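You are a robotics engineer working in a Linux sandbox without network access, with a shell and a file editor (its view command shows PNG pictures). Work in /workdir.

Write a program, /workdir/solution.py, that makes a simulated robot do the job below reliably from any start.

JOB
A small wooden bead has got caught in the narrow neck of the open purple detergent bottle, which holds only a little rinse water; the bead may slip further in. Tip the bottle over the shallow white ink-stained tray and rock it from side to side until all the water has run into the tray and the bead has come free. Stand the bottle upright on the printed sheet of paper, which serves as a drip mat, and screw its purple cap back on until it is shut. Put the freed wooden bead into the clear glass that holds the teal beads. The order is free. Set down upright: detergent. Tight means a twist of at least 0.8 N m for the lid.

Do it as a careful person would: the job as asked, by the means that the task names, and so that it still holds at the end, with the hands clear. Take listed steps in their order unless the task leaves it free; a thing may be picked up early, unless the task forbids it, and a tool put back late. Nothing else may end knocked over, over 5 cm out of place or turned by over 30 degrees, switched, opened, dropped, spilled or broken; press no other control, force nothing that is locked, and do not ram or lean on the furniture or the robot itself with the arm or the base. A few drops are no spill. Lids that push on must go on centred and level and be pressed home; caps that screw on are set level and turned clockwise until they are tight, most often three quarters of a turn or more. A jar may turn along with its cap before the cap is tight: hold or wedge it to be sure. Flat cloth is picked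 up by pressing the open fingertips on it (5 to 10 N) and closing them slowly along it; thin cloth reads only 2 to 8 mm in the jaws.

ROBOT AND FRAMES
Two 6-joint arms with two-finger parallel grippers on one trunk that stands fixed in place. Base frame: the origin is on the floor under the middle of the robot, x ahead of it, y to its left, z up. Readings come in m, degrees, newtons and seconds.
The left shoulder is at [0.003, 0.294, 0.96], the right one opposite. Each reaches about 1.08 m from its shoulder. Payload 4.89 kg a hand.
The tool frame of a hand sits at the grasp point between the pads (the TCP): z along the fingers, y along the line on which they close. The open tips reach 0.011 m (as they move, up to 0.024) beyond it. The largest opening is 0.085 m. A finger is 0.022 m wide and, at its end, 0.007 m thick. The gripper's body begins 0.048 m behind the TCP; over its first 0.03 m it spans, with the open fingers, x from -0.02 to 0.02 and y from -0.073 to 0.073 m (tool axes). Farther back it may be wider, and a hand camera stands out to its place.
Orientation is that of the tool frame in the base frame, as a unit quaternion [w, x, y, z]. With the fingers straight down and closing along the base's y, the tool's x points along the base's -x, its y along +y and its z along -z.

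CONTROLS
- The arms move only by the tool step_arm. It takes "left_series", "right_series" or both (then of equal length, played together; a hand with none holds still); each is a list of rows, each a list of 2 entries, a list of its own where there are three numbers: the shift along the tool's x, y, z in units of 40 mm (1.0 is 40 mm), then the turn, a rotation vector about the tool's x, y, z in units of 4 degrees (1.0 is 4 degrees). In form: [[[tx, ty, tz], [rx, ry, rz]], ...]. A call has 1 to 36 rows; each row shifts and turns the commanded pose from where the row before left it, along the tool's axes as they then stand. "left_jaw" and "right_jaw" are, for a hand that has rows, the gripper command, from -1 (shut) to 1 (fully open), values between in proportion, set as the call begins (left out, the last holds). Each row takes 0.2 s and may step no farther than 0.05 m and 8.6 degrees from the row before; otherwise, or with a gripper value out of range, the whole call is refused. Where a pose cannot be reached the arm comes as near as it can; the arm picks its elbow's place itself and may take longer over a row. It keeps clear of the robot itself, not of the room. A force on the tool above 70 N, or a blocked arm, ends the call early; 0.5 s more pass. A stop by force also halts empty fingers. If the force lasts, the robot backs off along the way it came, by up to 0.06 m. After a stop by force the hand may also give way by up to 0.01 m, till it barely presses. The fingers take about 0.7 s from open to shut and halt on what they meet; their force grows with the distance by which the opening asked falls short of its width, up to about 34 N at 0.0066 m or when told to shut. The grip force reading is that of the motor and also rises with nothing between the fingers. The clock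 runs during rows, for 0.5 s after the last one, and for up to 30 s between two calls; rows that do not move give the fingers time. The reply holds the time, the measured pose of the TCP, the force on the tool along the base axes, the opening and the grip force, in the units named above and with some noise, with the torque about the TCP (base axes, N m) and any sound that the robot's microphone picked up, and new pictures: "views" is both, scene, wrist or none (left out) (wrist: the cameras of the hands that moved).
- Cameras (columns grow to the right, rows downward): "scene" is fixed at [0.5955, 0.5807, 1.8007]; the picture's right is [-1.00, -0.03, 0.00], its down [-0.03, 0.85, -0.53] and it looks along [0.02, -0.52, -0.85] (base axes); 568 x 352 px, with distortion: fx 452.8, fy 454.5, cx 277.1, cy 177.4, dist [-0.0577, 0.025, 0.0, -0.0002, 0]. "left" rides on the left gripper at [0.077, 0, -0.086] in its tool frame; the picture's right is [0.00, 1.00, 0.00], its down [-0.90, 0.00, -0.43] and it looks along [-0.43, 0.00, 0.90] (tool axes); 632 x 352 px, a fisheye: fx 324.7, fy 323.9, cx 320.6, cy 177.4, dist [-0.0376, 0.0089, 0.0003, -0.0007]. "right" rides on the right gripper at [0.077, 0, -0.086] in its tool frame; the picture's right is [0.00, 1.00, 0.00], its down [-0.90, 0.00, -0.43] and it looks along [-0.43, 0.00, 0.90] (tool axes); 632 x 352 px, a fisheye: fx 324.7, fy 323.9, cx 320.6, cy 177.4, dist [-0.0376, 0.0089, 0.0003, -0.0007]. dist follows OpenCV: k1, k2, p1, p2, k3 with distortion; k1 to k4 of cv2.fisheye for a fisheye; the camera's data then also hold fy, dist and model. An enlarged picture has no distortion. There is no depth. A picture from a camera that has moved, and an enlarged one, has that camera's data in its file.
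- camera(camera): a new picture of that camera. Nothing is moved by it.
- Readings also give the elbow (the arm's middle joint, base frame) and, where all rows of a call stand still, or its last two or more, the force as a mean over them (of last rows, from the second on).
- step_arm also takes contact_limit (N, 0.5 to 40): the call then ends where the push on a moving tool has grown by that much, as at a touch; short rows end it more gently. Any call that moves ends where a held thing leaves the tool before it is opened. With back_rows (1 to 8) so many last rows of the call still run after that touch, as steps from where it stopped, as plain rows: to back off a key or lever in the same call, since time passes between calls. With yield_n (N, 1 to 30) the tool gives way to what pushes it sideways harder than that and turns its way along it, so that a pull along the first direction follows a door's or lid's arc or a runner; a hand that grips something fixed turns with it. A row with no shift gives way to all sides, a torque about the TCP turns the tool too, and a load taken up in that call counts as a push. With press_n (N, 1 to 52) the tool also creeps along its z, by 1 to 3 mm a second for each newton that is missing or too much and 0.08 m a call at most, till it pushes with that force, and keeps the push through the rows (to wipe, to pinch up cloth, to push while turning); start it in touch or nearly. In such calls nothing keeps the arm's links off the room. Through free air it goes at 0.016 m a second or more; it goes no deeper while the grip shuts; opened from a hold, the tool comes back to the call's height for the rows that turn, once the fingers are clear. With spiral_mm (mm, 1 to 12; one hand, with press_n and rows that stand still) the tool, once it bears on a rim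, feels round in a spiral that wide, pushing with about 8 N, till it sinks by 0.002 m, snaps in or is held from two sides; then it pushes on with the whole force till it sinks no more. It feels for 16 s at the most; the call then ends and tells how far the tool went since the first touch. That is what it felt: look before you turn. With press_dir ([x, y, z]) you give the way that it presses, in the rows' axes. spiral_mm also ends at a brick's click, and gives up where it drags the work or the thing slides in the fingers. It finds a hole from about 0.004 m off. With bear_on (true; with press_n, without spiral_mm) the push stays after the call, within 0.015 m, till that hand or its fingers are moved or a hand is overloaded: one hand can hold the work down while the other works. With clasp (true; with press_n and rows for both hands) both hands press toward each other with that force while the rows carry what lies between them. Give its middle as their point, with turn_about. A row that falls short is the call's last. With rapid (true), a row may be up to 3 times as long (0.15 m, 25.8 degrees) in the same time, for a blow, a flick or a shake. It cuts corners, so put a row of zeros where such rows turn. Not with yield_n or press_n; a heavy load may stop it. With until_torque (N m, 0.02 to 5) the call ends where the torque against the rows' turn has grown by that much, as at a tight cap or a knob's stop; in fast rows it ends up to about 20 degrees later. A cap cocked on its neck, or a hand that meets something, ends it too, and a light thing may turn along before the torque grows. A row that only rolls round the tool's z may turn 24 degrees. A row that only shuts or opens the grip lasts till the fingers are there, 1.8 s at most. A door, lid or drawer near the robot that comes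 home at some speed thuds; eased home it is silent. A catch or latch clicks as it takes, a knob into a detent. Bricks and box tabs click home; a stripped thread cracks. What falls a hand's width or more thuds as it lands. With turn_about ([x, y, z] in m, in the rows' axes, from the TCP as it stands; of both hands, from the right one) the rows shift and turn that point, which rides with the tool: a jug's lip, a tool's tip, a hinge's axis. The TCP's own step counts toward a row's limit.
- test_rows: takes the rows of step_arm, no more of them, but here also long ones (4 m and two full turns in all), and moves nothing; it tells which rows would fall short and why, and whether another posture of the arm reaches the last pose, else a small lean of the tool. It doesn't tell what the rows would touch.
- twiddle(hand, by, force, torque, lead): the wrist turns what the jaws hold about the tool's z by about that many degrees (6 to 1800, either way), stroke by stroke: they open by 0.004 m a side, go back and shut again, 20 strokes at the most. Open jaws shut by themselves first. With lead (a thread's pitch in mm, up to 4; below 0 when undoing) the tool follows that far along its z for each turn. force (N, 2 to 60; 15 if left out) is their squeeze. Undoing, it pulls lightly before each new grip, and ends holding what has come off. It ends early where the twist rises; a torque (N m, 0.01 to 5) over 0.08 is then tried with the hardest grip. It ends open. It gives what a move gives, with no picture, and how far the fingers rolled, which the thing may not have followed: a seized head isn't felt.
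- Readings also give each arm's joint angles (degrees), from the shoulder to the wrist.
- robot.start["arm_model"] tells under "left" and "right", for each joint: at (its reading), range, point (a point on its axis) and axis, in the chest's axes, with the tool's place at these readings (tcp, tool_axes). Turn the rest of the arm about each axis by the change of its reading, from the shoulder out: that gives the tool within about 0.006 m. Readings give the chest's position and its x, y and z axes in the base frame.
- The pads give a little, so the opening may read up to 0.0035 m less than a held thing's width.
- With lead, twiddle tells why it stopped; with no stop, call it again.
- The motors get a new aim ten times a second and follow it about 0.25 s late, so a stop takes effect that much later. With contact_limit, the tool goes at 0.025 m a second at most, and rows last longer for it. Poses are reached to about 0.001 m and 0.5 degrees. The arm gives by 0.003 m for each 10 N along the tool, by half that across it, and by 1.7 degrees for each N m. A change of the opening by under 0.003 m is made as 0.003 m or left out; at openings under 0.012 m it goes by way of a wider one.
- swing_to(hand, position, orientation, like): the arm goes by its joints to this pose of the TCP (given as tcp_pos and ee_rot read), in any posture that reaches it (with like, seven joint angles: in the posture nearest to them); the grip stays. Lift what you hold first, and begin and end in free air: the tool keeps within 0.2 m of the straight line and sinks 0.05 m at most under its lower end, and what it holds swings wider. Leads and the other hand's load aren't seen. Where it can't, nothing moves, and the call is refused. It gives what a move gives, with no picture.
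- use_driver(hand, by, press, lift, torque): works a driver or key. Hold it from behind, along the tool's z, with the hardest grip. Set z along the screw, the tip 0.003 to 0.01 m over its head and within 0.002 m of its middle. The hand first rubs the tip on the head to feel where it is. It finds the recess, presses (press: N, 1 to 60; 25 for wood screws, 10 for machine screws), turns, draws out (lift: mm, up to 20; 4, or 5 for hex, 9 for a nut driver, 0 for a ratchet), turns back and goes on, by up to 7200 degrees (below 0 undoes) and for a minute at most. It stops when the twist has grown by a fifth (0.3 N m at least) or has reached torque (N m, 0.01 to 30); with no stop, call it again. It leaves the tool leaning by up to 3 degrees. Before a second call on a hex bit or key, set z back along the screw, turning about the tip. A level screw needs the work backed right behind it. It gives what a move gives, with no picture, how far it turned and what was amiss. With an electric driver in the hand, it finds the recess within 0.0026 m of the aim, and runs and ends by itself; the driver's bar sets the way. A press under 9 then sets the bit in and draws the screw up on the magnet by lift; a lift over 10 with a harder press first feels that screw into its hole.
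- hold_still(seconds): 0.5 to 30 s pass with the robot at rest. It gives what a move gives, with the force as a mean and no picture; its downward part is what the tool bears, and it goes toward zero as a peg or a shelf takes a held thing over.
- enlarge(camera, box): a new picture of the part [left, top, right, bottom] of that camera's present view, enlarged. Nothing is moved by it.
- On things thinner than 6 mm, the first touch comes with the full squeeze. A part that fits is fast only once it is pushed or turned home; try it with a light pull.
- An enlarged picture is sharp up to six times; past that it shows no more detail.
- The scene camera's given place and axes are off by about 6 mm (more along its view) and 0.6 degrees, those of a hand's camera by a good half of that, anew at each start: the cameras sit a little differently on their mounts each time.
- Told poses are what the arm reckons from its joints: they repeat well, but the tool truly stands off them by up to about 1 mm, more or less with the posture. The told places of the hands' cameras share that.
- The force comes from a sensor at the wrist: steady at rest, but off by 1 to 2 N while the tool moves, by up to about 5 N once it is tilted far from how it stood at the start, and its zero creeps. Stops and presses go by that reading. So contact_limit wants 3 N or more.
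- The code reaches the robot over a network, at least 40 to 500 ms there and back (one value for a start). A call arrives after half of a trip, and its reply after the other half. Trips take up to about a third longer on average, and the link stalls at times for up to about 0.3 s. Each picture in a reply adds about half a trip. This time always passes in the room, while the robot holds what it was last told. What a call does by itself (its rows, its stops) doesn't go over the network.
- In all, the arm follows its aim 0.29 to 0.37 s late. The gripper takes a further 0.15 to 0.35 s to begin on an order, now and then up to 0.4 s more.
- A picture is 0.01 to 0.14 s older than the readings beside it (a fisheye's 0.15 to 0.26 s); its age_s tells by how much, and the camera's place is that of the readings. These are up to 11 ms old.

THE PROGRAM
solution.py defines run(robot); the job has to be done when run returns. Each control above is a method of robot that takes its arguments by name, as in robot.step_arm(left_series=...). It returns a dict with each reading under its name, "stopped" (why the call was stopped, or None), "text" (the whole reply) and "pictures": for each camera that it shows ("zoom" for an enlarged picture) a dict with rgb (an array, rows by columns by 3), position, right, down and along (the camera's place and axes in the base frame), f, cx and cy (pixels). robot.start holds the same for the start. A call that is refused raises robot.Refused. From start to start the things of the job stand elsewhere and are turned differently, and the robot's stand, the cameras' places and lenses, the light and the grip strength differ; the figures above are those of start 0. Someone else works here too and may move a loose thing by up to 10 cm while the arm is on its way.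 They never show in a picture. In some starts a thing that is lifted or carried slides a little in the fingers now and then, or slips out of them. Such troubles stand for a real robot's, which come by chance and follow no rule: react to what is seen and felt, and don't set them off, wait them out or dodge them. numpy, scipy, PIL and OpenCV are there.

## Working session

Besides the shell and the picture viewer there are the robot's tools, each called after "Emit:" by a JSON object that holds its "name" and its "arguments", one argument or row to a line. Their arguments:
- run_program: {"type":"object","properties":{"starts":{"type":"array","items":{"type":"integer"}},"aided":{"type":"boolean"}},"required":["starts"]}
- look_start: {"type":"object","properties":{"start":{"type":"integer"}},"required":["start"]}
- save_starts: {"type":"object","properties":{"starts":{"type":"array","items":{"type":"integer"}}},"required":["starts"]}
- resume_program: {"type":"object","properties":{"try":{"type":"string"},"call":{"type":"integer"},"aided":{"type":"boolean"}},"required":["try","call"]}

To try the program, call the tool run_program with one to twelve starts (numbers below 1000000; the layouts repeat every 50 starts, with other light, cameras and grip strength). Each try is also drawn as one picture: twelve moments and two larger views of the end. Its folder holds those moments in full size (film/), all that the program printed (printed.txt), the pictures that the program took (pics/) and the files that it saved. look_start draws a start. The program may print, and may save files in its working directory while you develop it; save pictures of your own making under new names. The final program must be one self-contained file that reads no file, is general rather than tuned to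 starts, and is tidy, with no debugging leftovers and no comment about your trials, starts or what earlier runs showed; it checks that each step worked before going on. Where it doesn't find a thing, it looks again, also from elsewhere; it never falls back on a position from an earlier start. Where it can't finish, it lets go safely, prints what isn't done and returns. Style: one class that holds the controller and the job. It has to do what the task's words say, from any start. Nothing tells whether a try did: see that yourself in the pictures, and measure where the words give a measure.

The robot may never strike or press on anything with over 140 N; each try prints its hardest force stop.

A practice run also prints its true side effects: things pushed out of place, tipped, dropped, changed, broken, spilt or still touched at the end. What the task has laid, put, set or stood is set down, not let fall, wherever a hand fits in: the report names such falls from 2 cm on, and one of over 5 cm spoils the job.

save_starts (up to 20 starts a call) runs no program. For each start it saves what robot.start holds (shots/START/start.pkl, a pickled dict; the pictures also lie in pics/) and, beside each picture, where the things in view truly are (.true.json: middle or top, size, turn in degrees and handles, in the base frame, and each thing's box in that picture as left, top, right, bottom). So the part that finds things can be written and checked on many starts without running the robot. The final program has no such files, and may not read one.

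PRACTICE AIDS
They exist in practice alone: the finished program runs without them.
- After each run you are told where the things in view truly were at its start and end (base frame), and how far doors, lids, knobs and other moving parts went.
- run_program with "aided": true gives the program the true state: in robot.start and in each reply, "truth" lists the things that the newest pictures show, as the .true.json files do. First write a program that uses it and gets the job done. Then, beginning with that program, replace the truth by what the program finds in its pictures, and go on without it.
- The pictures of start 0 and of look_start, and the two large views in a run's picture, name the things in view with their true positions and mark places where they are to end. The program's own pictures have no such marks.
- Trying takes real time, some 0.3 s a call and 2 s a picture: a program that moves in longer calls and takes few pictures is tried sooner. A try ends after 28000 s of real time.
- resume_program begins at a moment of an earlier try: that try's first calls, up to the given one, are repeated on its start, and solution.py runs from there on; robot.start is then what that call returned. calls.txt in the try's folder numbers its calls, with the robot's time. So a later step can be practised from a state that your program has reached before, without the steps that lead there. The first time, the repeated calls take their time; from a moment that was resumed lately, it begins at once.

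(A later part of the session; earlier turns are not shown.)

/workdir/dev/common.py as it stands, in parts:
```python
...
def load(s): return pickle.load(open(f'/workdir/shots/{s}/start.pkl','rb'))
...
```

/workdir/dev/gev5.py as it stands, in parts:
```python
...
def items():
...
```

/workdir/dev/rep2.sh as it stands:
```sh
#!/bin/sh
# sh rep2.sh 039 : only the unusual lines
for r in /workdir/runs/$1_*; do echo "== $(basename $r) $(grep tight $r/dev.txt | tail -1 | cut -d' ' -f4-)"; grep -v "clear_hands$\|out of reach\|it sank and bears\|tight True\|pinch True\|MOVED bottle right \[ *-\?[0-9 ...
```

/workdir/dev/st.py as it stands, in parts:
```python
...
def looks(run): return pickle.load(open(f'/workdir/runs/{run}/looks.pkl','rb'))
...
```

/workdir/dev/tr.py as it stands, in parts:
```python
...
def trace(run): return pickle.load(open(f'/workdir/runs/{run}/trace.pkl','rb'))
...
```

```bash
cd /workdir; mkdir -p dev/backup/046; cp src/*.py dev/backup/046/; sh dev/rep2.sh 046 12; cat runs/046_start72/dev.txt | tail -40 | cut -c1-200
```

```text
== 046_start50 True -101 1.03 0.2469 spirals 0
[39 113s] MOVED bottle right [-21.   4.  -8.] tilt 0 empty_bottle/pour
[115 312s] MOVED bottle right [-70.  -3. -25.] tilt 45 stand_on_paper/lift_bottle
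[116 312s] GRIP right bottle  [ -9. -13.   1.]
[129 354s] OFF bottle [-4.  0. -0.] 7 0.66
== 046_start69 True -107 1.03 0.2471 spirals 1
[4 6s] OFF bottle [8. 6. 1.] -5 0.44
== 046_start70 True -98 1.06 0.245 spirals 0
== 046_start71 True -98 1.02 0.2409 spirals 2
[86 240s] MOVED cap left [ 1. -1. -5.] tilt 1 cap_bottle/carry_cap
[87 245s] MOVED cap left [ 0.  1. -7.] tilt 1 cap_bottle/bring_cap/go_to_any
[98 262s] GRIP left cap  [ -2.  -1. -10.]
== 046_start72 True -98 1.0 0.2477 spirals 1
[129 358s] TEXT move_bead/touch_down ['heard: thud', 'stopped in row 9 (left hand): the held thing left the tool; the commanded pose is now 
[129 358s] MOVED bead left [-4.  3. 38.] tilt 144 move_bead/touch_down
[133 370s] MOVED glass None [ 0.  0. 54.] tilt 0 clear_hands/clear_hands/let_go
[134 376s] MOVED glass None [-145. -122.  261.] tilt 1 clear_hands/clear_hands/park/go_to_any
[136 381s] TEXT move_bead/search/view/go_to_any ['heard: thud, thud, thud']
[136 381s] MOVED glass None [ 108.   44. -315.] tilt 0 move_bead/search/view/go_to_any
[142 392s] MISS bead 0.18
[144 395s] MISS bead 0.4
[146 400s] MISS bead 0.3
[148 406s] MISS bead 0.18
[150 410s] MISS bead 0.34
[152 417s] MISS bead 0.29
== 046_start73 True -101 1.13 0.246 spirals 1
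[58 154s] GRIP right bottle  [-10.   5.  -1.]
[119 336s] MOVED bottle right [-12.   3.  -4.] tilt 9 and_on_paper/carry_to_paper/carry_to_any
[121 336s] GRIP right bottle  [-1. -5. 10.]
== 046_start74 True -102 1.09 0.2479 spirals 0
[39 105s] OFF tray [-9.  4.  0.] 0 0.55
== 046_start75 True -98 1.02 0.2471 spirals 1
== 046_start76 True -101 1.07 0.2467 spirals 1
[34 88s] OFF cap [ -9. -15.  -0.] 0 0.67
[34 88s] has_moved cap [-12. -14.  -0.]
== 046_start77 True -98 1.0 0.2455 spirals 0
[34 90s] MOVED bottle right [-20.  -0. -14.] tilt 1 empty_bottle/lift_bottle
[83 199s] TEXT empty_bottle/pour/tip ['heard: thud']
== 046_start78 True -102 1.06 0.2466 spirals 1
[45 127s] MOVED bottle right [ 10. -14.  -3.] tilt 84 empty_bottle/pour/tip
== 046_start80 True -97 0.98 0.2404 spirals 0
[4 7s] OFF tray [-11.   2.   0.] 0 0.61
[4 7s] OFF glass [-10.  -1.   0.] 0 0.82
[71 210s] MISS bead 0.32
[88 251s] MOVED cap left [  1.  -0. -10.] tilt 0 cap_bottle/carry_cap
[100 276s] GRIP left cap  [ 0.  0. -9.]
[105 290s] GRIP left cap  [ 1.  0. -7.]
[150 410s] MISS bead 0.34
[152 417s] MISS bead 0.29
[154 420s] MISS bead 0.21
[156 427s] MISS bead 0.32
[158 431s] MISS bead 0.29
[160 435s] MISS bead 0.37
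[160 435s] clear_hands
[167 453s] MISS bead 0.18
[169 457s] MISS bead 0.22
[171 464s] MISS bead 0.3
[174 473s] MISS bead 0.24
[176 477s] MISS bead 0.23
[178 482s] MISS bead 0.37
[180 487s] MISS bead 0.25
[182 492s] MISS bead 0.23
[184 497s] MISS bead 0.26
[186 501s] MISS bead 0.18
[186 501s] clear_hands
[193 519s] MISS bead 0.18
[195 522s] MISS bead 0.48
[197 529s] MISS bead 0.3
[199 534s] MISS bead 0.34
[201 539s] MISS bead 0.28
[203 547s] MISS bead 0.28
[206 558s] MISS bead 0.34
[208 563s] MISS bead 0.26
[210 571s] MISS bead 0.38
[212 575s] MISS bead 0.43
[212 575s] clear_hands
[219 593s] MISS bead 0.17
[221 597s] MISS bead 0.3
[223 604s] MISS bead 0.3
[225 608s] MISS bead 0.36
[227 611s] MISS bead 0.25
[229 617s] MISS bead 0.26
[232 627s] MISS bead 0.19
[234 630s] MISS bead 0.22
[236 635s] MISS bead 0.37
[238 639s] MISS bead 0.24
[238 639s] clear_hands
```

View /workdir/runs/046_start72/film.png

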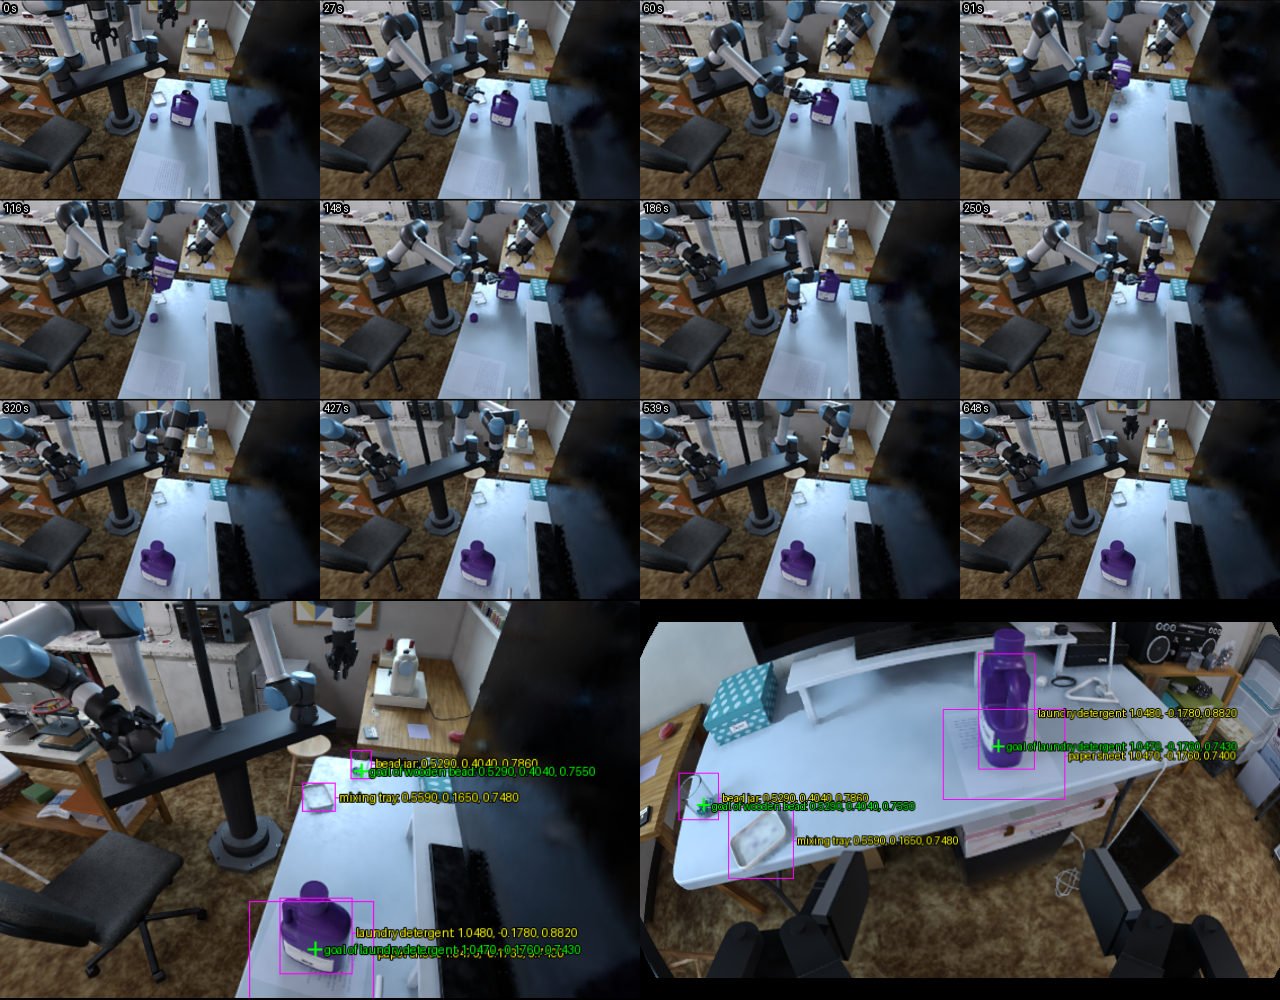

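View /workdir/runs/046_start73/film.png

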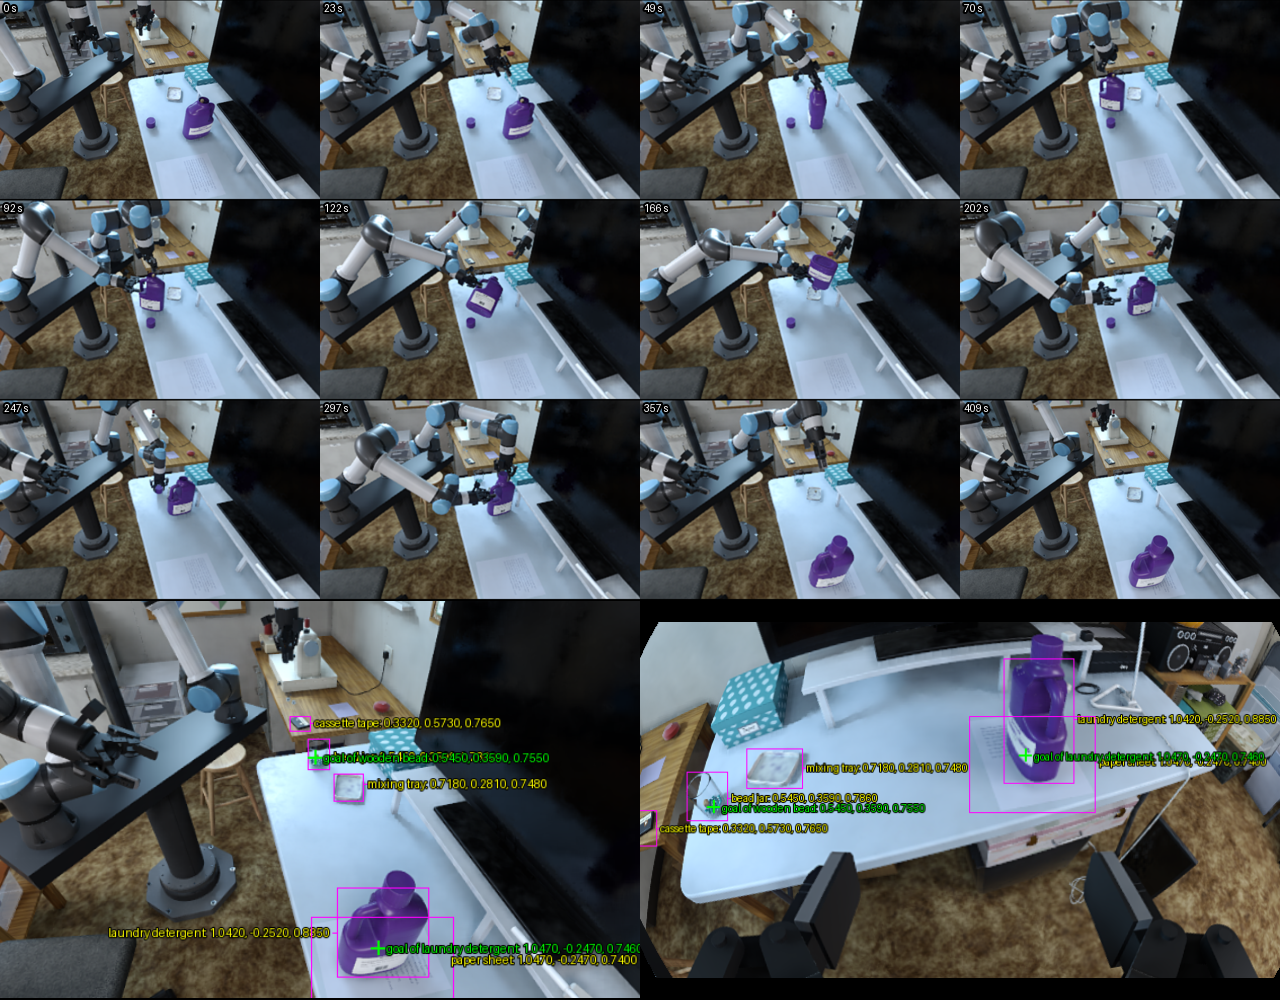

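```bash
cd /workdir; cat runs/046_start73/dev.txt | tail -12 | cut -c1-220; cat src/z_dev.py; cat dev/tr.py
```

```text
[52 141s] GRIP right bottle  [-9.  5.  3.]
[55 146s] GRIP right bottle  [-9.  5.  2.]
[58 154s] GRIP right bottle  [-10.   5.  -1.]
[64 186s] GRIP right bottle  [-5. -4.  7.]
[66 192s] GRIP right bottle  [-1. -6.  7.]
[101 290s] TEXT cap_bottle/seat_cap ['stopped in row 10 (left hand): it sank and bears again, or is held from two sides; the commanded pose is now the measured one']
[109 305s] tight True -101 1.13 0.246 spirals 1
[117 325s] GRIP right bottle  [-2. -6.  8.]
[119 336s] MOVED bottle right [-12.   3.  -4.] tilt 9 and_on_paper/carry_to_paper/carry_to_any
[121 336s] GRIP right bottle  [-1. -5. 10.]
[139 381s] pinch True [ 22. -11.] over 4.3 w 0.0178 pitch 90
[148 402s] clear_hands


# ---- development only: logs estimates against the truth (aided runs) and keeps pictures
class Dev(Job):
    NAMES = {'laundry detergent': 'bottle', 'mixing tray': 'tray', 'paper sheet': 'paper', 'wooden bead': 'bead',
             'bead jar': 'glass', 'lid': 'cap'}
    count = 0

    def __init__(self, robot):
        super().__init__(robot)
        self.true, self.seen, self.log, self.lines, self.trace = {}, {}, [], [], []

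    def say(self, *a):
        self.lines.append(' '.join(map(str, (f'[{self.count} {self.now["t"]:.0f}s]', *a))))

    def call(self, control, **arguments):
        import inspect
        self.count += 1
        reply = super().call(control, **arguments)
        where = '/'.join(f.function for f in inspect.stack(0)[1:9][::-1] if f.function not in ('run', 'call', 'play', 'follow', 'move') and hasattr(Job, f.function))
        self.trace.append({'count': self.count, 'where': where, 'args': {k: v for k, v in arguments.items() if 'series' not in k}, 'now': {k: v for k, v in reply.items() if k != 'pictures'}})
        extra = [l[:130] for l in reply.get('text', '').split('\n') if l and not l.startswith(('left_', 'right_', 'chest', 't:', 'taken', 'left joints', 'right joints', 'stops so far', 'the left tool went', 'the right tool went')) and 'of its own' not in l and 'grew by the' not in l and 'as much as was asked' not in l]
        if extra:
            self.say('TEXT', where[-40:], extra)
        for thing in reply.get('truth') or []:
            name = self.NAMES.get(thing['name'])
            if name:
                self.true[name] = thing
            if name in (None, 'bead') and not (name and self.held['left'] and self.held['left'][0] == 'bead'):
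                continue
            hand = ([k for k, h in self.held.items() if h and h[0] == name] + [None])[0]
            p = place(np.linalg.inv(self.tool(hand)) @ shifted(*thing['centre'])) if hand else np.array(thing['centre'])
            old = self.seen.get(name)
            if not old or old[0] != hand or np.linalg.norm(p - old[1]) > 0.005:
                if old and old[0] == hand and not (name == 'cap' and self.capped) and abs(self.now['left_moment'][2]) < 0.3:
                    self.say('MOVED', name, hand, ((p - old[1]) * 1000).round(), 'tilt', thing.get('tilt'), where[-40:])
                self.seen[name] = (hand, p)
        return reply

    def look(self, *hands):
        pictures = super().look(*hands)
        self.log.append({'count': self.count, 'true': dict(self.true), 'at': dict(self.at), 'held': dict(self.held), 'capped': self.capped, 'mounts': dict(self.mounts),
                         'shots': {h: {k: p[k] for k in ('rgb', 'position', 'right', 'down', 'along', 'f', 'fy', 'cx', 'cy', 'dist', 'model')} for h, p in zip(hands, pictures)},
                         'now': {k: v for k, v in self.now.items() if k not in ('pictures', 'truth')}})
        return pictures

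    def error(self, name, pose):
        if name not in self.true or pose is None:
            return None
        middle = place(pose @ shifted(z={'bottle': 0.1415, 'cap': 0.02}.get(name, 0)))
        d = (middle - self.true[name]['centre']) * 1000
        if name in ('tray', 'glass', 'paper'):
            d[2] = 0
        return d

    def sighting(self, name, pictures, reach):
        pose, score = super().sighting(name, pictures, reach)
        d = self.error(name, pose)
        off = None if d is None else np.linalg.norm(d)
        turn = wrapped(yaw_of(pose) - self.true[name]['yaw']) if name == 'bottle' and d is not None else 0
        self.log[-1].setdefault('sightings', []).append((name, reach, score, d, turn, pose))
        if reach > 0.001 and score > SEARCHES[name][2] and off is not None and (off > {'paper': 15, 'bead': 5}.get(name, 9) or abs(turn) > 6):
            self.say('OFF', name, d.round(), round(turn), round(score, 2))
        return pose, score

    def locate(self, name, pictures, reach=NEARBY):
        found = super().locate(name, pictures, reach)
        if not found:
            self.say('MISS', name, round(self.log[-1]['sightings'][-1][2], 2))
        return found

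    def has_moved(self, name, pictures, *a):
        old = self.at[name]
        moved = super().has_moved(name, pictures, *a)
        if moved:
            self.say('has_moved', name, ((place(self.at[name]) - place(old)) * 1000).round())
        return moved

    def check_grip(self, hand, pictures, stands=False):
        seen = super().check_grip(hand, pictures, stands)
        name = self.held[hand][0]
        d = self.error(name, self.held_pose(hand))
        self.log[-1].setdefault('grips', []).append((hand, name, d, self.held[hand][1]))
        if not seen or (d is not None and np.linalg.norm(d) > 7):
            self.say('GRIP', hand, name, '' if seen else 'kept', None if d is None else d.round())
        return seen

    def turn_cap(self):
        done = super().turn_cap()
        self.say('tight', done, round(self.joints('left')[5]), self.now['left_moment'][2], round(self.cap_height(), 4), 'spirals', sum('spiral_mm' in t['args'] for t in self.trace))
        return done

    def pinch_bead(self):
        holds = super().pinch_bead()
        self.say('pinch', holds, (1000 * place(np.linalg.inv(self.at['tray']) @ self.at['bead'])).round()[:2], 'over', round(1000 * self.over_foot(self.tool('left')), 1), 'w', self.opening('left'), 'pitch', round(np.degrees(np.arcsin(min(1, -self.tool('left')[2, 2])))))
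        return holds

    def clear_hands(self):
        self.say('clear_hands')
        super().clear_hands()

    def run(self):
        import pickle
        try:
            super().run()
        except Exception as error:
            import traceback
            print('CRASH', repr(error)[:80])
            self.say(traceback.format_exc())
        finally:
            pickle.dump(self.log, open('looks.pkl', 'wb'))
            pickle.dump(self.trace, open('trace.pkl', 'wb'))
            open('dev.txt', 'w').write('\n'.join(self.lines) + '\n')


def run(robot):
    Dev(robot).run()
import pickle,sys,numpy as np
np.set_printoptions(suppress=True,precision=2,linewidth=200)
def trace(run): return pickle.load(open(f'/workdir/runs/{run}/trace.pkl','rb'))
if __name__=='__main__':
    run,a,b,h=sys.argv[1],int(sys.argv[2]),int(sys.argv[3]),sys.argv[4]
    for t in trace(run):
        n=t['now']
        if a<=t['count']<=b and not t['where'].endswith('look'):
            b_=[x for x in n.get('truth') or [] if x['name']==(sys.argv[5] if len(sys.argv)>5 else 'laundry detergent')]
            print(t['count'],'%.0f'%n['t'],t['where'][-24:],np.round(n[h+'_tcp_pos'],3).tolist(),'F',np.array(n[h+'_force']),'M',np.array(n[h+'_moment']),'w',n[h+'_grip_width'],n[h+'_gripper_force'],(b_[0]['centre'],b_[0].get('tilt')) if b_ else '')
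```

```bash
cd /workdir/dev; python3 tr.py 046_start73 114 135 right | cut -c1-220; python3 - <<'E'
import pickle
for s in (73,72,70):
    t=pickle.load(open(f'/workdir/runs/046_start{s}/trace.pkl','rb'))
    last=None
    for x in t:
        for th in x['now'].get('truth') or []:
            if th['name']=='laundry detergent': last=th
    print(s,{k:v for k,v in last.items() if k!='box'})
E
```

```text
114 319 er/search/view/go_to_any [0.774, 0.094, 0.897] F [ 0.2 -3.9 -0.8] M [0.14 0.01 0.42] w 0.0241 37.9 ([0.825, 0.14, 0.882], 0)
116 325 and_on_paper/lift_bottle [0.774, 0.093, 0.977] F [ 0.5 -3.9 -2.8] M [ 0.11 -0.01  0.45] w 0.0241 37.9 ([0.823, 0.139, 0.959], 2)
118 328 /make_way/view/go_to_any [0.774, 0.094, 0.977] F [ 0.4 -3.4 -2.6] M [0.08 0.01 0.38] w 0.0241 37.2 ([0.823, 0.139, 0.959], 2)
119 336 ry_to_paper/carry_to_any [1.002, -0.286, 0.971] F [ 0.5 -3.7 -3.3] M [ 0.17 -0.05  0.43] w 0.0241 37.8 ([1.049, -0.244, 0.944], 9)
122 342 stand_on_paper/set_down [0.994, -0.296, 0.914] F [ 0.7 -4.  -2.7] M [ 0.07 -0.01  0.48] w 0.0241 37.6 ([1.042, -0.252, 0.892], 5)
123 344 aper/set_down/touch_down [0.994, -0.296, 0.907] F [ 1.2 -4.  -1.1] M [ 0.15 -0.12  0.56] w 0.0241 38.1 ([1.042, -0.252, 0.885], 4)
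124 347 set_down/let_go/set_jaws [0.994, -0.296, 0.907] F [ 0.9 -4.  -1.3] M [ 0.13 -0.08  0.52] w 0.0851 0.1 ([1.042, -0.252, 0.885], 4)
125 350 on_paper/set_down/let_go [0.933, -0.362, 0.909] F [ 1.2 -4.5 -2. ] M [ 0.23 -0.15  0.59] w 0.0851 0.0 ([1.042, -0.252, 0.885], 4)
128 357 _on_paper/park/go_to_any [0.55, -0.351, 1.169] F [ 0.7 -2.  -1.1] M [ 0.22 -0.07  0.31] w 0.0851 0.0 ([1.042, -0.252, 0.885], 4)
129 363 ad/search/view/go_to_any [0.55, -0.351, 1.169] F [ 0.6 -2.5 -1.4] M [ 0.26 -0.1   0.35] w 0.0851 0.0 ([1.042, -0.252, 0.885], 4)
131 366 _bead/take_bead/set_jaws [0.55, -0.351, 1.169] F [ 0.4 -2.6 -1.5] M [ 0.28 -0.13  0.35] w 0.0851 0.1 ([1.042, -0.252, 0.885], 4)
132 368 ad/search/view/go_to_any [0.55, -0.351, 1.169] F [ 0.7 -2.5 -1.6] M [ 0.28 -0.13  0.36] w 0.0851 0.1 ([1.042, -0.252, 0.885], 4)
134 372 ead/pinch_bead/go_to_any [0.55, -0.351, 1.169] F [ 0.3 -2.7 -1.4] M [ 0.28 -0.12  0.36] w 0.0851 0.0 ([1.042, -0.252, 0.885], 4)
73 {'name': 'laundry detergent', 'centre': [1.042, -0.252, 0.885], 'size': [0.165, 0.092, 0.283], 'yaw': -138.0, 'tilt': 4, 'foot_top_z': [0.738, 1.032], 'handles': [[0.994, -0.296, 0.911]]}
72 {'name': 'laundry detergent', 'centre': [1.048, -0.178, 0.882], 'size': [0.165, 0.092, 0.283], 'yaw': -146.0, 'tilt': 0, 'foot_top_z': [0.74, 1.023], 'handles': [[0.993, -0.216, 0.903]]}
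70 {'name': 'laundry detergent', 'centre': [1.008, -0.214, 0.882], 'size': [0.165, 0.092, 0.283], 'yaw': -140.0, 'tilt': 0, 'foot_top_z': [0.74, 1.023], 'handles': [[0.957, -0.257, 0.903]]}
```

```bash
cd /workdir/dev; ls ../runs/046_start73 ../runs/046_start73/pics | head -80 | tr '\n' ' '; python3 - <<'E'
import pickle,cv2,numpy as np
L=pickle.load(open('/workdir/runs/046_start73/looks.pkl','rb'))
ims=[]
for l in L:
    if 120<=l['count']<=128:
        for h,p in l['shots'].items():
            print(l['count'],h, l['true'].get('paper'))
            ims.append(cv2.resize(p['rgb'][...,::-1],None,fx=1.0,fy=1.0))
while len(ims)%2: ims.append(ims[0]*0)
cv2.imwrite('/tmp/v.png',np.vstack([np.hstack(ims[i:i+2]) for i in range(0,len(ims),2)]))
E
```

```text
../runs/046_start73: calls.txt dev.txt film film.png looks.pkl pics printed.txt solution.py trace.pkl  ../runs/046_start73/pics: 000_left.json 000_left.png 000_right.json 000_right.png 000_scene.json 000_scene.png 004_left.json 004_left.png 005_right.json 005_right.png 008_left.json 008_left.png 010_left.json 010_left.png 016_left.json 016_left.png 035_left.json 035_left.png 039_left.json 039_left.png 040_right.json 040_right.png 045_left.json 045_left.png 046_right.json 046_right.png 049_right.json 049_right.png 052_left.json 052_left.png 053_right.json 053_right.png 055_left.json 055_left.png 056_right.json 056_right.png 059_left.json 059_left.png 060_right.json 060_right.png 062_left.json 062_left.png 063_right.json 063_right.png 067_left.json 067_left.png 068_right.json 068_right.png 071_left.json 071_left.png 072_right.json 072_right.png 075_left.json 075_left.png 076_right.json 076_right.png 084_right.json 084_right.png 087_right.json 087_right.png 095_left.json 095_left.png 098_left.json 098_left.png 100_left.json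 100_left.png 104_left.json 104_left.png 120 left {'name': 'paper sheet', 'centre': [1.047, -0.247, 0.74], 'corners': [[1.081, -0.074, 0.74], [0.87, -0.258, 0.74], [1.012, -0.421, 0.74], [1.223, -0.237, 0.74]], 'top_z': 0.741, 'own_corners': [[0.87, -0.258, 0.74], [1.012, -0.421, 0.74], [1.223, -0.237, 0.74], [1.081, -0.074, 0.74]], 'lies_open': 1.0}
121 right {'name': 'paper sheet', 'centre': [1.047, -0.247, 0.74], 'corners': [[1.081, -0.074, 0.74], [0.87, -0.258, 0.74], [1.012, -0.421, 0.74], [1.223, -0.237, 0.74]], 'top_z': 0.741, 'own_corners': [[0.87, -0.258, 0.74], [1.012, -0.421, 0.74], [1.223, -0.237, 0.74], [1.081, -0.074, 0.74]], 'lies_open': 1.0}
127 left {'name': 'paper sheet', 'centre': [1.047, -0.247, 0.74], 'corners': [[1.081, -0.074, 0.74], [0.87, -0.257, 0.74], [1.012, -0.42, 0.74], [1.223, -0.238, 0.74]], 'top_z': 0.741, 'own_corners': [[0.87, -0.257, 0.74], [1.012, -0.42, 0.74], [1.223, -0.238, 0.74], [1.081, -0.074, 0.74]], 'lies_open': 1.0}
127 right {'name': 'paper sheet', 'centre': [1.047, -0.247, 0.74], 'corners': [[1.081, -0.074, 0.74], [0.87, -0.257, 0.74], [1.012, -0.42, 0.74], [1.223, -0.238, 0.74]], 'top_z': 0.741, 'own_corners': [[0.87, -0.257, 0.74], [1.012, -0.42, 0.74], [1.223, -0.238, 0.74], [1.081, -0.074, 0.74]], 'lies_open': 1.0}
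```

View /tmp/v.png

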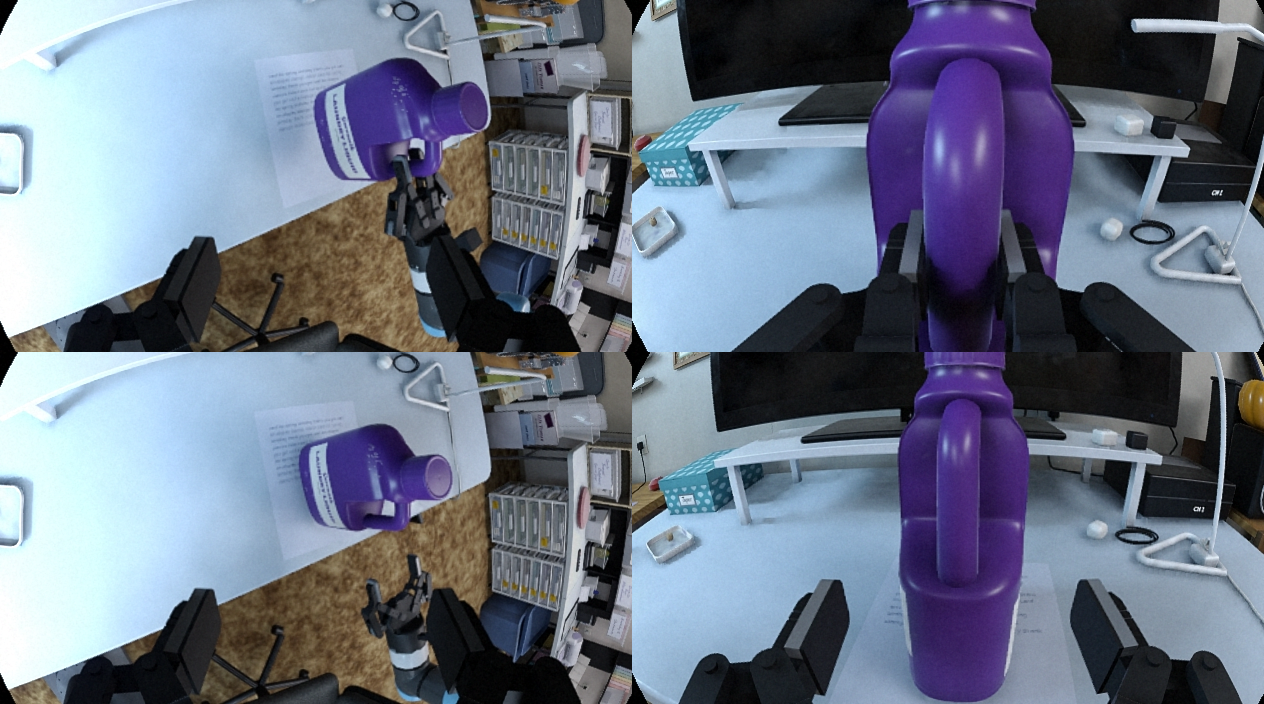

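```bash
cd /workdir/dev; python3 - <<'E'
import pickle,glob,numpy as np
for r in sorted(glob.glob('/workdir/runs/04[1-6]_*')):
    try: t=pickle.load(open(r+'/trace.pkl','rb'))
    except Exception: continue
    out=[];last=None
    for i,x in enumerate(t):
        for th in x['now'].get('truth') or []:
            if th['name']=='laundry detergent': last=th
        if x['where'].endswith('set_down/touch_down') and last and 'stand_on_paper' in x['where']:
            out.append(('td',last.get('tilt'),last['centre'][2]))
        if x['where'].endswith('set_down/let_go') and last and 'stand_on_paper' in x['where']:
            out.append(('lg',last.get('tilt'),last['centre'][2]))
    if any(o[1] for o in out) or last.get('tilt'): print(r[-13:],out,'end',last.get('tilt'),last['centre'][2])
E
```

```text
/041_start106 [('td', 4, 0.885), ('lg', 0, 0.882)] end 0 0.882
/041_start115 [('td', 1, 0.882), ('lg', 0, 0.882)] end 0 0.882
/041_start118 [('td', 1, 0.882), ('lg', 0, 0.882)] end 0 0.882
/041_start120 [('td', 1, 0.882), ('lg', 0, 0.882)] end 0 0.882
/041_start125 [('td', 1, 0.882), ('lg', 0, 0.882)] end 0 0.882
/041_start126 [('td', 1, 0.882), ('lg', 0, 0.882)] end 0 0.882
/041_start127 [('td', 4, 0.885), ('lg', 0, 0.882)] end 0 0.882
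/041_start128 [('td', 1, 0.883), ('lg', 0, 0.882)] end 0 0.882
/041_start129 [('td', 1, 0.882), ('lg', 0, 0.882)] end 0 0.882
/042_start127 [('td', 1, 0.883), ('lg', 0, 0.882)] end 0 0.882
/042_start130 [('td', 1, 0.882), ('lg', 0, 0.882)] end 0 0.882
/042_start131 [('td', 2, 0.884), ('lg', 0, 0.882)] end 0 0.882
/042_start132 [('td', 1, 0.883), ('lg', 0, 0.882)] end 0 0.882
/042_start133 [('td', 1, 0.882), ('lg', 0, 0.882)] end 0 0.882
/042_start134 [('td', 2, 0.884), ('lg', 0, 0.882)] end 0 0.882
/042_start136 [('td', 2, 0.884), ('lg', 0, 0.882)] end 0 0.882
/042_start137 [('td', 1, 0.883), ('lg', 0, 0.882)] end 0 0.882
/042_start139 [('td', 1, 0.883), ('lg', 0, 0.882)] end 0 0.882
/043_start101 [('td', 1, 0.882), ('lg', 0, 0.882)] end 0 0.882
/043_start103 [('td', 1, 0.882), ('lg', 0, 0.882)] end 0 0.882
/043_start104 [('td', 1, 0.883), ('lg', 0, 0.882)] end 0 0.882
/043_start107 [('td', 1, 0.882), ('lg', 0, 0.882)] end 0 0.882
/043_start111 [('td', 2, 0.884), ('lg', 2, 0.884)] end 2 0.884
/043_start116 [('td', 1, 0.882), ('lg', 0, 0.882)] end 0 0.882
/043_start119 [('td', 3, 0.884), ('lg', 0, 0.882)] end 0 0.882
/043_start130 [('td', 2, 0.884), ('lg', 0, 0.882)] end 0 0.882
/044_start101 [('td', 1, 0.883), ('lg', 0, 0.882)] end 0 0.882
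s/044_start50 [('td', 1, 0.883), ('lg', 0, 0.882)] end 0 0.882
s/044_start51 [('td', 1, 0.882), ('lg', 0, 0.882)] end 0 0.882
s/044_start52 [('td', 2, 0.883), ('lg', 0, 0.882)] end 0 0.882
s/044_start53 [('td', 1, 0.882), ('lg', 0, 0.882)] end 0 0.882
s/044_start54 [('td', 1, 0.883), ('lg', 0, 0.882)] end 0 0.882
s/044_start55 [('td', 2, 0.883), ('lg', 1, 0.883)] end 1 0.883
s/044_start57 [('td', 1, 0.883), ('lg', 0, 0.882)] end 0 0.882
s/044_start58 [('td', 1, 0.883), ('lg', 0, 0.882)] end 0 0.882
s/045_start62 [('td', 5, 0.886), ('lg', 0, 0.882)] end 0 0.882
s/045_start64 [('td', 3, 0.884), ('lg', 0, 0.882)] end 0 0.882
s/045_start65 [('td', 1, 0.883), ('lg', 0, 0.882)] end 0 0.882
s/045_start66 [('td', 1, 0.882), ('lg', 0, 0.882)] end 0 0.882
s/045_start67 [('td', 3, 0.884), ('lg', 0, 0.882)] end 0 0.882
s/045_start77 [('td', 2, 0.883), ('lg', 0, 0.882)] end 0 0.882
s/045_start79 [('td', 3, 0.884), ('lg', 0, 0.882)] end 0 0.882
s/045_start81 [('td', 3, 0.884), ('lg', 0, 0.882)] end 0 0.882
s/046_start50 [('td', 4, 0.886), ('lg', 0, 0.882)] end 0 0.882
s/046_start69 [('td', 1, 0.882), ('lg', 0, 0.882)] end 0 0.882
s/046_start70 [('td', 2, 0.883), ('lg', 0, 0.882)] end 0 0.882
s/046_start71 [('td', 2, 0.883), ('lg', 0, 0.882)] end 0 0.882
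s/046_start73 [('td', 4, 0.885), ('lg', 4, 0.885)] end 4 0.885
s/046_start74 [('td', 1, 0.883), ('lg', 0, 0.882)] end 0 0.882
s/046_start75 [('td', 1, 0.882), ('lg', 0, 0.882)] end 0 0.882
s/046_start76 [('td', 1, 0.882), ('lg', 0, 0.882)] end 0 0.882
s/046_start77 [('td', 4, 0.886), ('lg', 0, 0.882)] end 0 0.882
s/046_start78 [('td', 1, 0.883), ('lg', 0, 0.882)] end 0 0.882
s/046_start80 [('td', 1, 0.882), ('lg', 0, 0.882)] end 0 0.882
```

```bash
cd /workdir/dev; python3 - <<'E'
import pickle,glob,json,numpy as np,re
n=0
for r in sorted(glob.glob('/workdir/runs/04[0-6]_*')+glob.glob('/workdir/runs/039_*')):
    try: t=pickle.load(open(r+'/trace.pkl','rb'))
    except Exception: continue
    s=int(r.split('start')[1])%50
    true={}
    for f in glob.glob(f'/workdir/shots/{s}/pics/*.true.json'):
        d=json.load(open(f)); d=d if isinstance(d,list) else d.get('things',d)
        for th in d: true[th['name']]=th
    first={}
    for x in t[:8]:
        for th in x['now'].get('truth') or []:
            first.setdefault(th['name'],th)
    n+=1
    for k in first:
        if k in true and 'centre' in true[k]:
            d=np.linalg.norm(np.subtract(first[k]['centre'],true[k]['centre']))
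            if d>0.004: print(r[-12:],k,round(d,3))
print(n)
E
grep -h "MOVED [a-z]* None" ../runs/0[34]*/dev.txt | cut -d' ' -f3- | awk '{print $2, $NF}' | sort | uniq -c | sort -rn | head -30
```

```text
84
      7 tray e_bead/roll_bead_inward/roll_bead_inward
      6 tray move_bead/take_bead/set_jaws
      2 tray survey/stand_up/turn_bottle/transfer
      2 tray empty_bottle/pour/tip
      2 tray empty_bottle/pour
      2 paper stand_on_paper/set_down/hover
      2 paper and_on_paper/carry_to_paper/carry_to_any
      2 cap survey/stand_up/turn_bottle/transfer
      2 cap empty_bottle/pour/tip
      2 bottle clear_hands/stand_bottle/set_down/let_go
      1 tray bottle/transfer/set_down/let_go/set_jaws
      1 tray ake_bead/pinch_bead/pinch_bead/roll_bead
      1 paper stand_on_paper/set_down/touch_down
      1 glass move_bead/search/view/go_to_any
      1 glass clear_hands/clear_hands/park/go_to_any
      1 glass clear_hands/clear_hands/let_go
      1 cap r/turn_cap_over/transfer/set_down/let_go
      1 cap empty_bottle/pour
```

```bash
cd /workdir; grep -H "left the tool" runs/0[34]*/dev.txt | cut -c1-130; grep -H "MOVED bead left" runs/0[34]*/dev.txt | cut -c1-130
```

```text
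runs/030_start35/dev.txt:[61 164s] TEXT empty_bottle/pour/tip ['heard: thud', 'stopped in row 15 (right hand): the held thing left
runs/030_start39/dev.txt:[64 172s] TEXT empty_bottle/pour/tip ['heard: thud', 'stopped in row 14 (right hand): the held thing left
runs/035_start1/dev.txt:[142 348s] TEXT take_bead/pinch_bead/pinch_bead/set_jaws ['stopped in row 2 (left hand): the held thing le
runs/035_start1/dev.txt:[197 440s] TEXT take_bead/pinch_bead/pinch_bead/set_jaws ['stopped in row 2 (left hand): the held thing le
runs/035_start19/dev.txt:[95 246s] TEXT cap_bottle/bring_cap/go_to_any ['heard: thud', 'stopped in row 12 (left hand): the held th
runs/039_start117/dev.txt:[70 189s] TEXT cap_bottle/bring_cap/go_to_any ['heard: thud, thud', 'stopped in row 12 (left hand): the 
runs/041_start117/dev.txt:[47 121s] TEXT empty_bottle/pour/tip ['heard: thud', 'stopped in row 13 (right hand): the held thing lef
runs/041_start124/dev.txt:[63 179s] TEXT empty_bottle/pour/tip ['heard: thud', 'stopped in row 18 (right hand): the held thing lef
runs/041_start127/dev.txt:[87 225s] TEXT cap_bottle/lift_cap/go_to_any ['heard: thud', 'stopped in row 13 (left hand): the held th
runs/042_start127/dev.txt:[18 47s] TEXT _bottle/take_handle/turn_bottle/transfer ['stopped in row 16 (left hand): the held thing l
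runs/042_start127/dev.txt:[106 275s] TEXT cap_bottle/lift_cap ['stopped in row 8 (left hand): the held thing left the tool; the co
runs/042_start136/dev.txt:[71 193s] TEXT cap_bottle/bring_cap/go_to_any ['heard: thud', 'stopped in row 10 (left hand): the held t
runs/043_start119/dev.txt:[60 156s] TEXT empty_bottle/pour ['heard: thud', 'stopped in row 14 (right hand): the held thing left th
runs/044_start50/dev.txt:[39 98s] TEXT empty_bottle/pour ['heard: thud', 'stopped in row 12 (right hand): the held thing left the 
runs/045_start50/dev.txt:[86 216s] TEXT cap_bottle/lift_cap ['stopped in row 12 (left hand): the held thing left the tool; the com
runs/046_start72/dev.txt:[129 358s] TEXT move_bead/touch_down ['heard: thud', 'stopped in row 9 (left hand): the held thing left t
runs/030_start38/dev.txt:[195 449s] MOVED bead left [-9. -1. -4.] tilt 86 move_bead
runs/043_start103/dev.txt:[146 380s] MOVED bead left [-4.  1. -5.] tilt 90 move_bead
runs/044_start55/dev.txt:[125 329s] MOVED bead left [ 5. -0. -2.] tilt 115 move_bead/go_to_any
runs/046_start72/dev.txt:[129 358s] MOVED bead left [-4.  3. 38.] tilt 144 move_bead/touch_down
```

```bash
cd /workdir/dev; python3 - <<'E'
import pickle,glob,numpy as np
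sc=[]
for r in sorted(glob.glob('/workdir/runs/04[4-6]_*')):
    try: L=pickle.load(open(r+'/looks.pkl','rb'))
    except Exception: continue
    s=L[-1].get('sightings',[])
    if s and s[-1][0]=='bead': sc.append(round(float(s[-1][2]),2))
print(sorted(sc))
E
cat fake.py | head -120
```

```text
[0.24, 0.72, 0.79, 0.8, 0.8, 0.8, 0.8, 0.84, 0.84, 0.86, 0.86, 0.86, 0.87, 0.87, 0.88, 0.88, 0.88, 0.88, 0.89, 0.9, 0.9, 0.91, 0.91, 0.91, 0.92, 0.92, 0.92, 0.93, 0.93, 0.94, 0.95, 0.95, 0.95, 0.95, 0.97]
"""kinematic stand-in robot to test planning"""
import sys,io,contextlib,time,traceback,numpy as np
from common import load,truth,shift
src=''.join(open('/workdir/src/'+f).read() for f in ('a_geometry.py','b_vision.py','c_control.py','e_job.py'))
G={}; exec(compile(src,'sol','exec'),G); globals().update({k:v for k,v in G.items() if not k.startswith('__')})
class Fake:
    class Refused(Exception): pass
    def __init__(s,n,rng=None):
        st=load(n); s.T={}; s.q={}; s.w={'left':.085,'right':.085}; s.t=0; s.hold={}; s.tw=0; s.calls=0; s.pics=0
        for h in s.w:
            T=shifted(*st[h+'_tcp_pos']); T[:3,:3]=Rotation.from_quat(np.roll(st[h+'_ee_rot'],-1)).as_matrix(); s.T[h]=T; s.q[h]=np.delete(st[h+'_joint angles'],2)
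        t=truth(n); s.paper=t['paper sheet']
        s.P={k:standing(*t[m]['centre'][:2],t[m]['yaw']) for k,m in (('bottle','laundry detergent'),('tray','mixing tray'),('glass','bead jar'))}
        s.P['cap']=standing(*(shift(n)[:2]+(0.686,-0.021)))
        if rng is not None:
            s.P['bottle']=s.P['bottle']@turned('z',rng.uniform(0,360)); s.P['tray']=s.P['tray']@turned('z',rng.uniform(0,360))
        s.P['bead']=s.P['tray']@shifted(0.01,0.01,0.013)
        c=np.array(s.paper['own_corners']); e=max((c[1]-c[0],c[3]-c[0]),key=np.linalg.norm); s.P['paper']=standing(*s.paper['centre'][:2],np.degrees(np.arctan2(e[1],e[0])))
        s.desk=shifted(*shift(n))@standing(0.382*.7071,0.418*.7071,-45)
        s.start=s.reply()
    def reply(s,stopped=None):
        o={'t':s.t,'stopped':stopped,'right_mean force':[0,0,0]}
        for h in s.w:
            o[h+'_tcp_pos']=place(s.T[h]).tolist(); o[h+'_ee_rot']=np.roll(Rotation.from_matrix(s.T[h][:3,:3]).as_quat(),1).tolist()
            o[h+'_joint angles']=np.insert(s.q[h],2,0).tolist(); o[h+'_grip_width']=s.w[h]; o[h+'_force']=[0,0,0]; o[h+'_moment']=[0,0,max(0,(s.tw-265)*.06)]
        return o
    def camera(s,camera): s.pics+=1; return s.reply()
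    def hold_still(s,seconds): s.t+=seconds; return s.reply()
    def swing_to(s,hand,position,orientation,like):
        s.q[hand]=np.delete(like,2); assert allowed(s.q[hand]),(hand,s.q[hand]); s.T[hand]=link_frames(hand,s.q[hand])[3]; return s.reply()
    def step_arm(s,**a):
        h='left' if 'left_series' in a else 'right'; rows=a[h+'_series']; assert 1<=len(rows)<=36; s.calls+=1; s.t+=.7+.2*len(rows)
        if h+'_jaw' in a:
            s.w[h]=(a[h+'_jaw']+1)/2*.085; s.hold.pop(h,None)
            if s.w[h]==0:
                for k,l,w in (('cap',(0,0,.032),.058),('cap',(0,0,.02),.058),('bottle',(.07,0,.157),.024),('bottle',(0,0,.258),.052),('bead',(0,0,.016),.019)):
                    if np.linalg.norm(place(s.P[k]@shifted(*l))-place(s.T[h]))<.012: s.hold[h]=(k,np.linalg.inv(s.T[h])@s.P[k]); s.w[h]=w; break
        for t,r in rows:
            assert np.linalg.norm(t)*.04<=.05 and (np.linalg.norm(r)*4<=8.6 or not any(r[:2]+t)),(t,r)
            D=shifted(*np.multiply(t,.04)); D[:3,:3]=Rotation.from_rotvec(np.multiply(r,4),degrees=True).as_matrix(); s.T[h]=s.T[h]@D
            s.q[h]=joints_for(h,s.T[h]); assert np.isfinite(s.q[h]).all() and abs(s.q[h][5])<175,('reach',h,s.q[h])
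            k=s.hold.get(h,[None])[0]
            if k: s.P[k]=s.T[h]@s.hold[h][1]
            if k=='cap' and np.linalg.norm(t)<.02 and place(s.P[k])[2]<.995 and place(s.P[k])[2]>.9:
                s.tw+=r[2]*4
                if 'until_torque' in a and s.tw>268: return s.reply('torque')
            if 'contact_limit' in a and len(rows)>1 and rows[0]==rows[-1]:
                z=place(s.P[k])[2] if k else place(s.T[h])[2]
                if k in HEIGHTS and not (k=='cap' and z>.9): z=apply(s.P[k],SKINS[k])[:,2].min()+(.25 if k=='cap' else 0)
                if not k and s.w[h]==0 and np.linalg.norm((middle_of('cap',s.P['cap'])-place(s.T[h]))[:2])<.01:
                    if s.P['cap'][2,2]>.7 and z<.804: return s.reply('touch')
                    continue
                if z<{'bottle':.7401,'cap':.9901,'bead':.794,None:.7668}[k]: return s.reply('touch')
        return s.reply()
class Sim(Job):
    def look(s,*hands):
        G['match']=lambda *a:(s.robot.desk,1); s.robot.pics+=len(hands); return list(hands)
    def sighting(s,name,pictures,reach):
        P=s.robot.P[name]
        if name in HEIGHTS and abs(P[2,2])<.7: return P,1
        return (shifted(*place(P)) if name=='bead' else standing(*place(P)[:2],yaw_of(P) if name not in('cap','glass') else 0)),1
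    def check_grip(s,*a,**k): return True
if __name__=='__main__':
    rand=len(sys.argv)>3
    for n in range(int(sys.argv[1]),int(sys.argv[2])):
        f=Fake(n%40,np.random.default_rng(n) if rand else None); t0=time.time(); buf=io.StringIO(); log=[]
        j=Sim(f)
        for name in ('plan_transfer','plan_pour'):
            def wrap(fn,name=name):
                def g(*a,**k):
                    r=fn(*a,**k); log.append(('%s %s p%d %.2f'%(a[0],a[1],np.degrees(np.arcsin(-r[0][2,2])),np.linalg.norm(place(r[1])-place(j.at[a[1]]))) if r else 'none') if name=='plan_transfer' else 'pour %d %d %d '%r[0][1:4]+str(np.interp((103,135,160),ROLLS,j.spout_heights(r[0])).round(3))); return r
                return g
            setattr(j,name,wrap(getattr(j,name)))
        try:
            with contextlib.redirect_stdout(buf): j.run()
            res='ok' if not buf.getvalue() else buf.getvalue()
        except Exception as e:
            res='FAIL '+repr(e)+' '+'/'.join(f.name for f in traceback.extract_tb(e.__traceback__)[2:])
        print(n,res,'cpu %.1f simt %d calls %d pics %d'%(time.time()-t0,f.t,f.calls,f.pics),log,flush=True)
```

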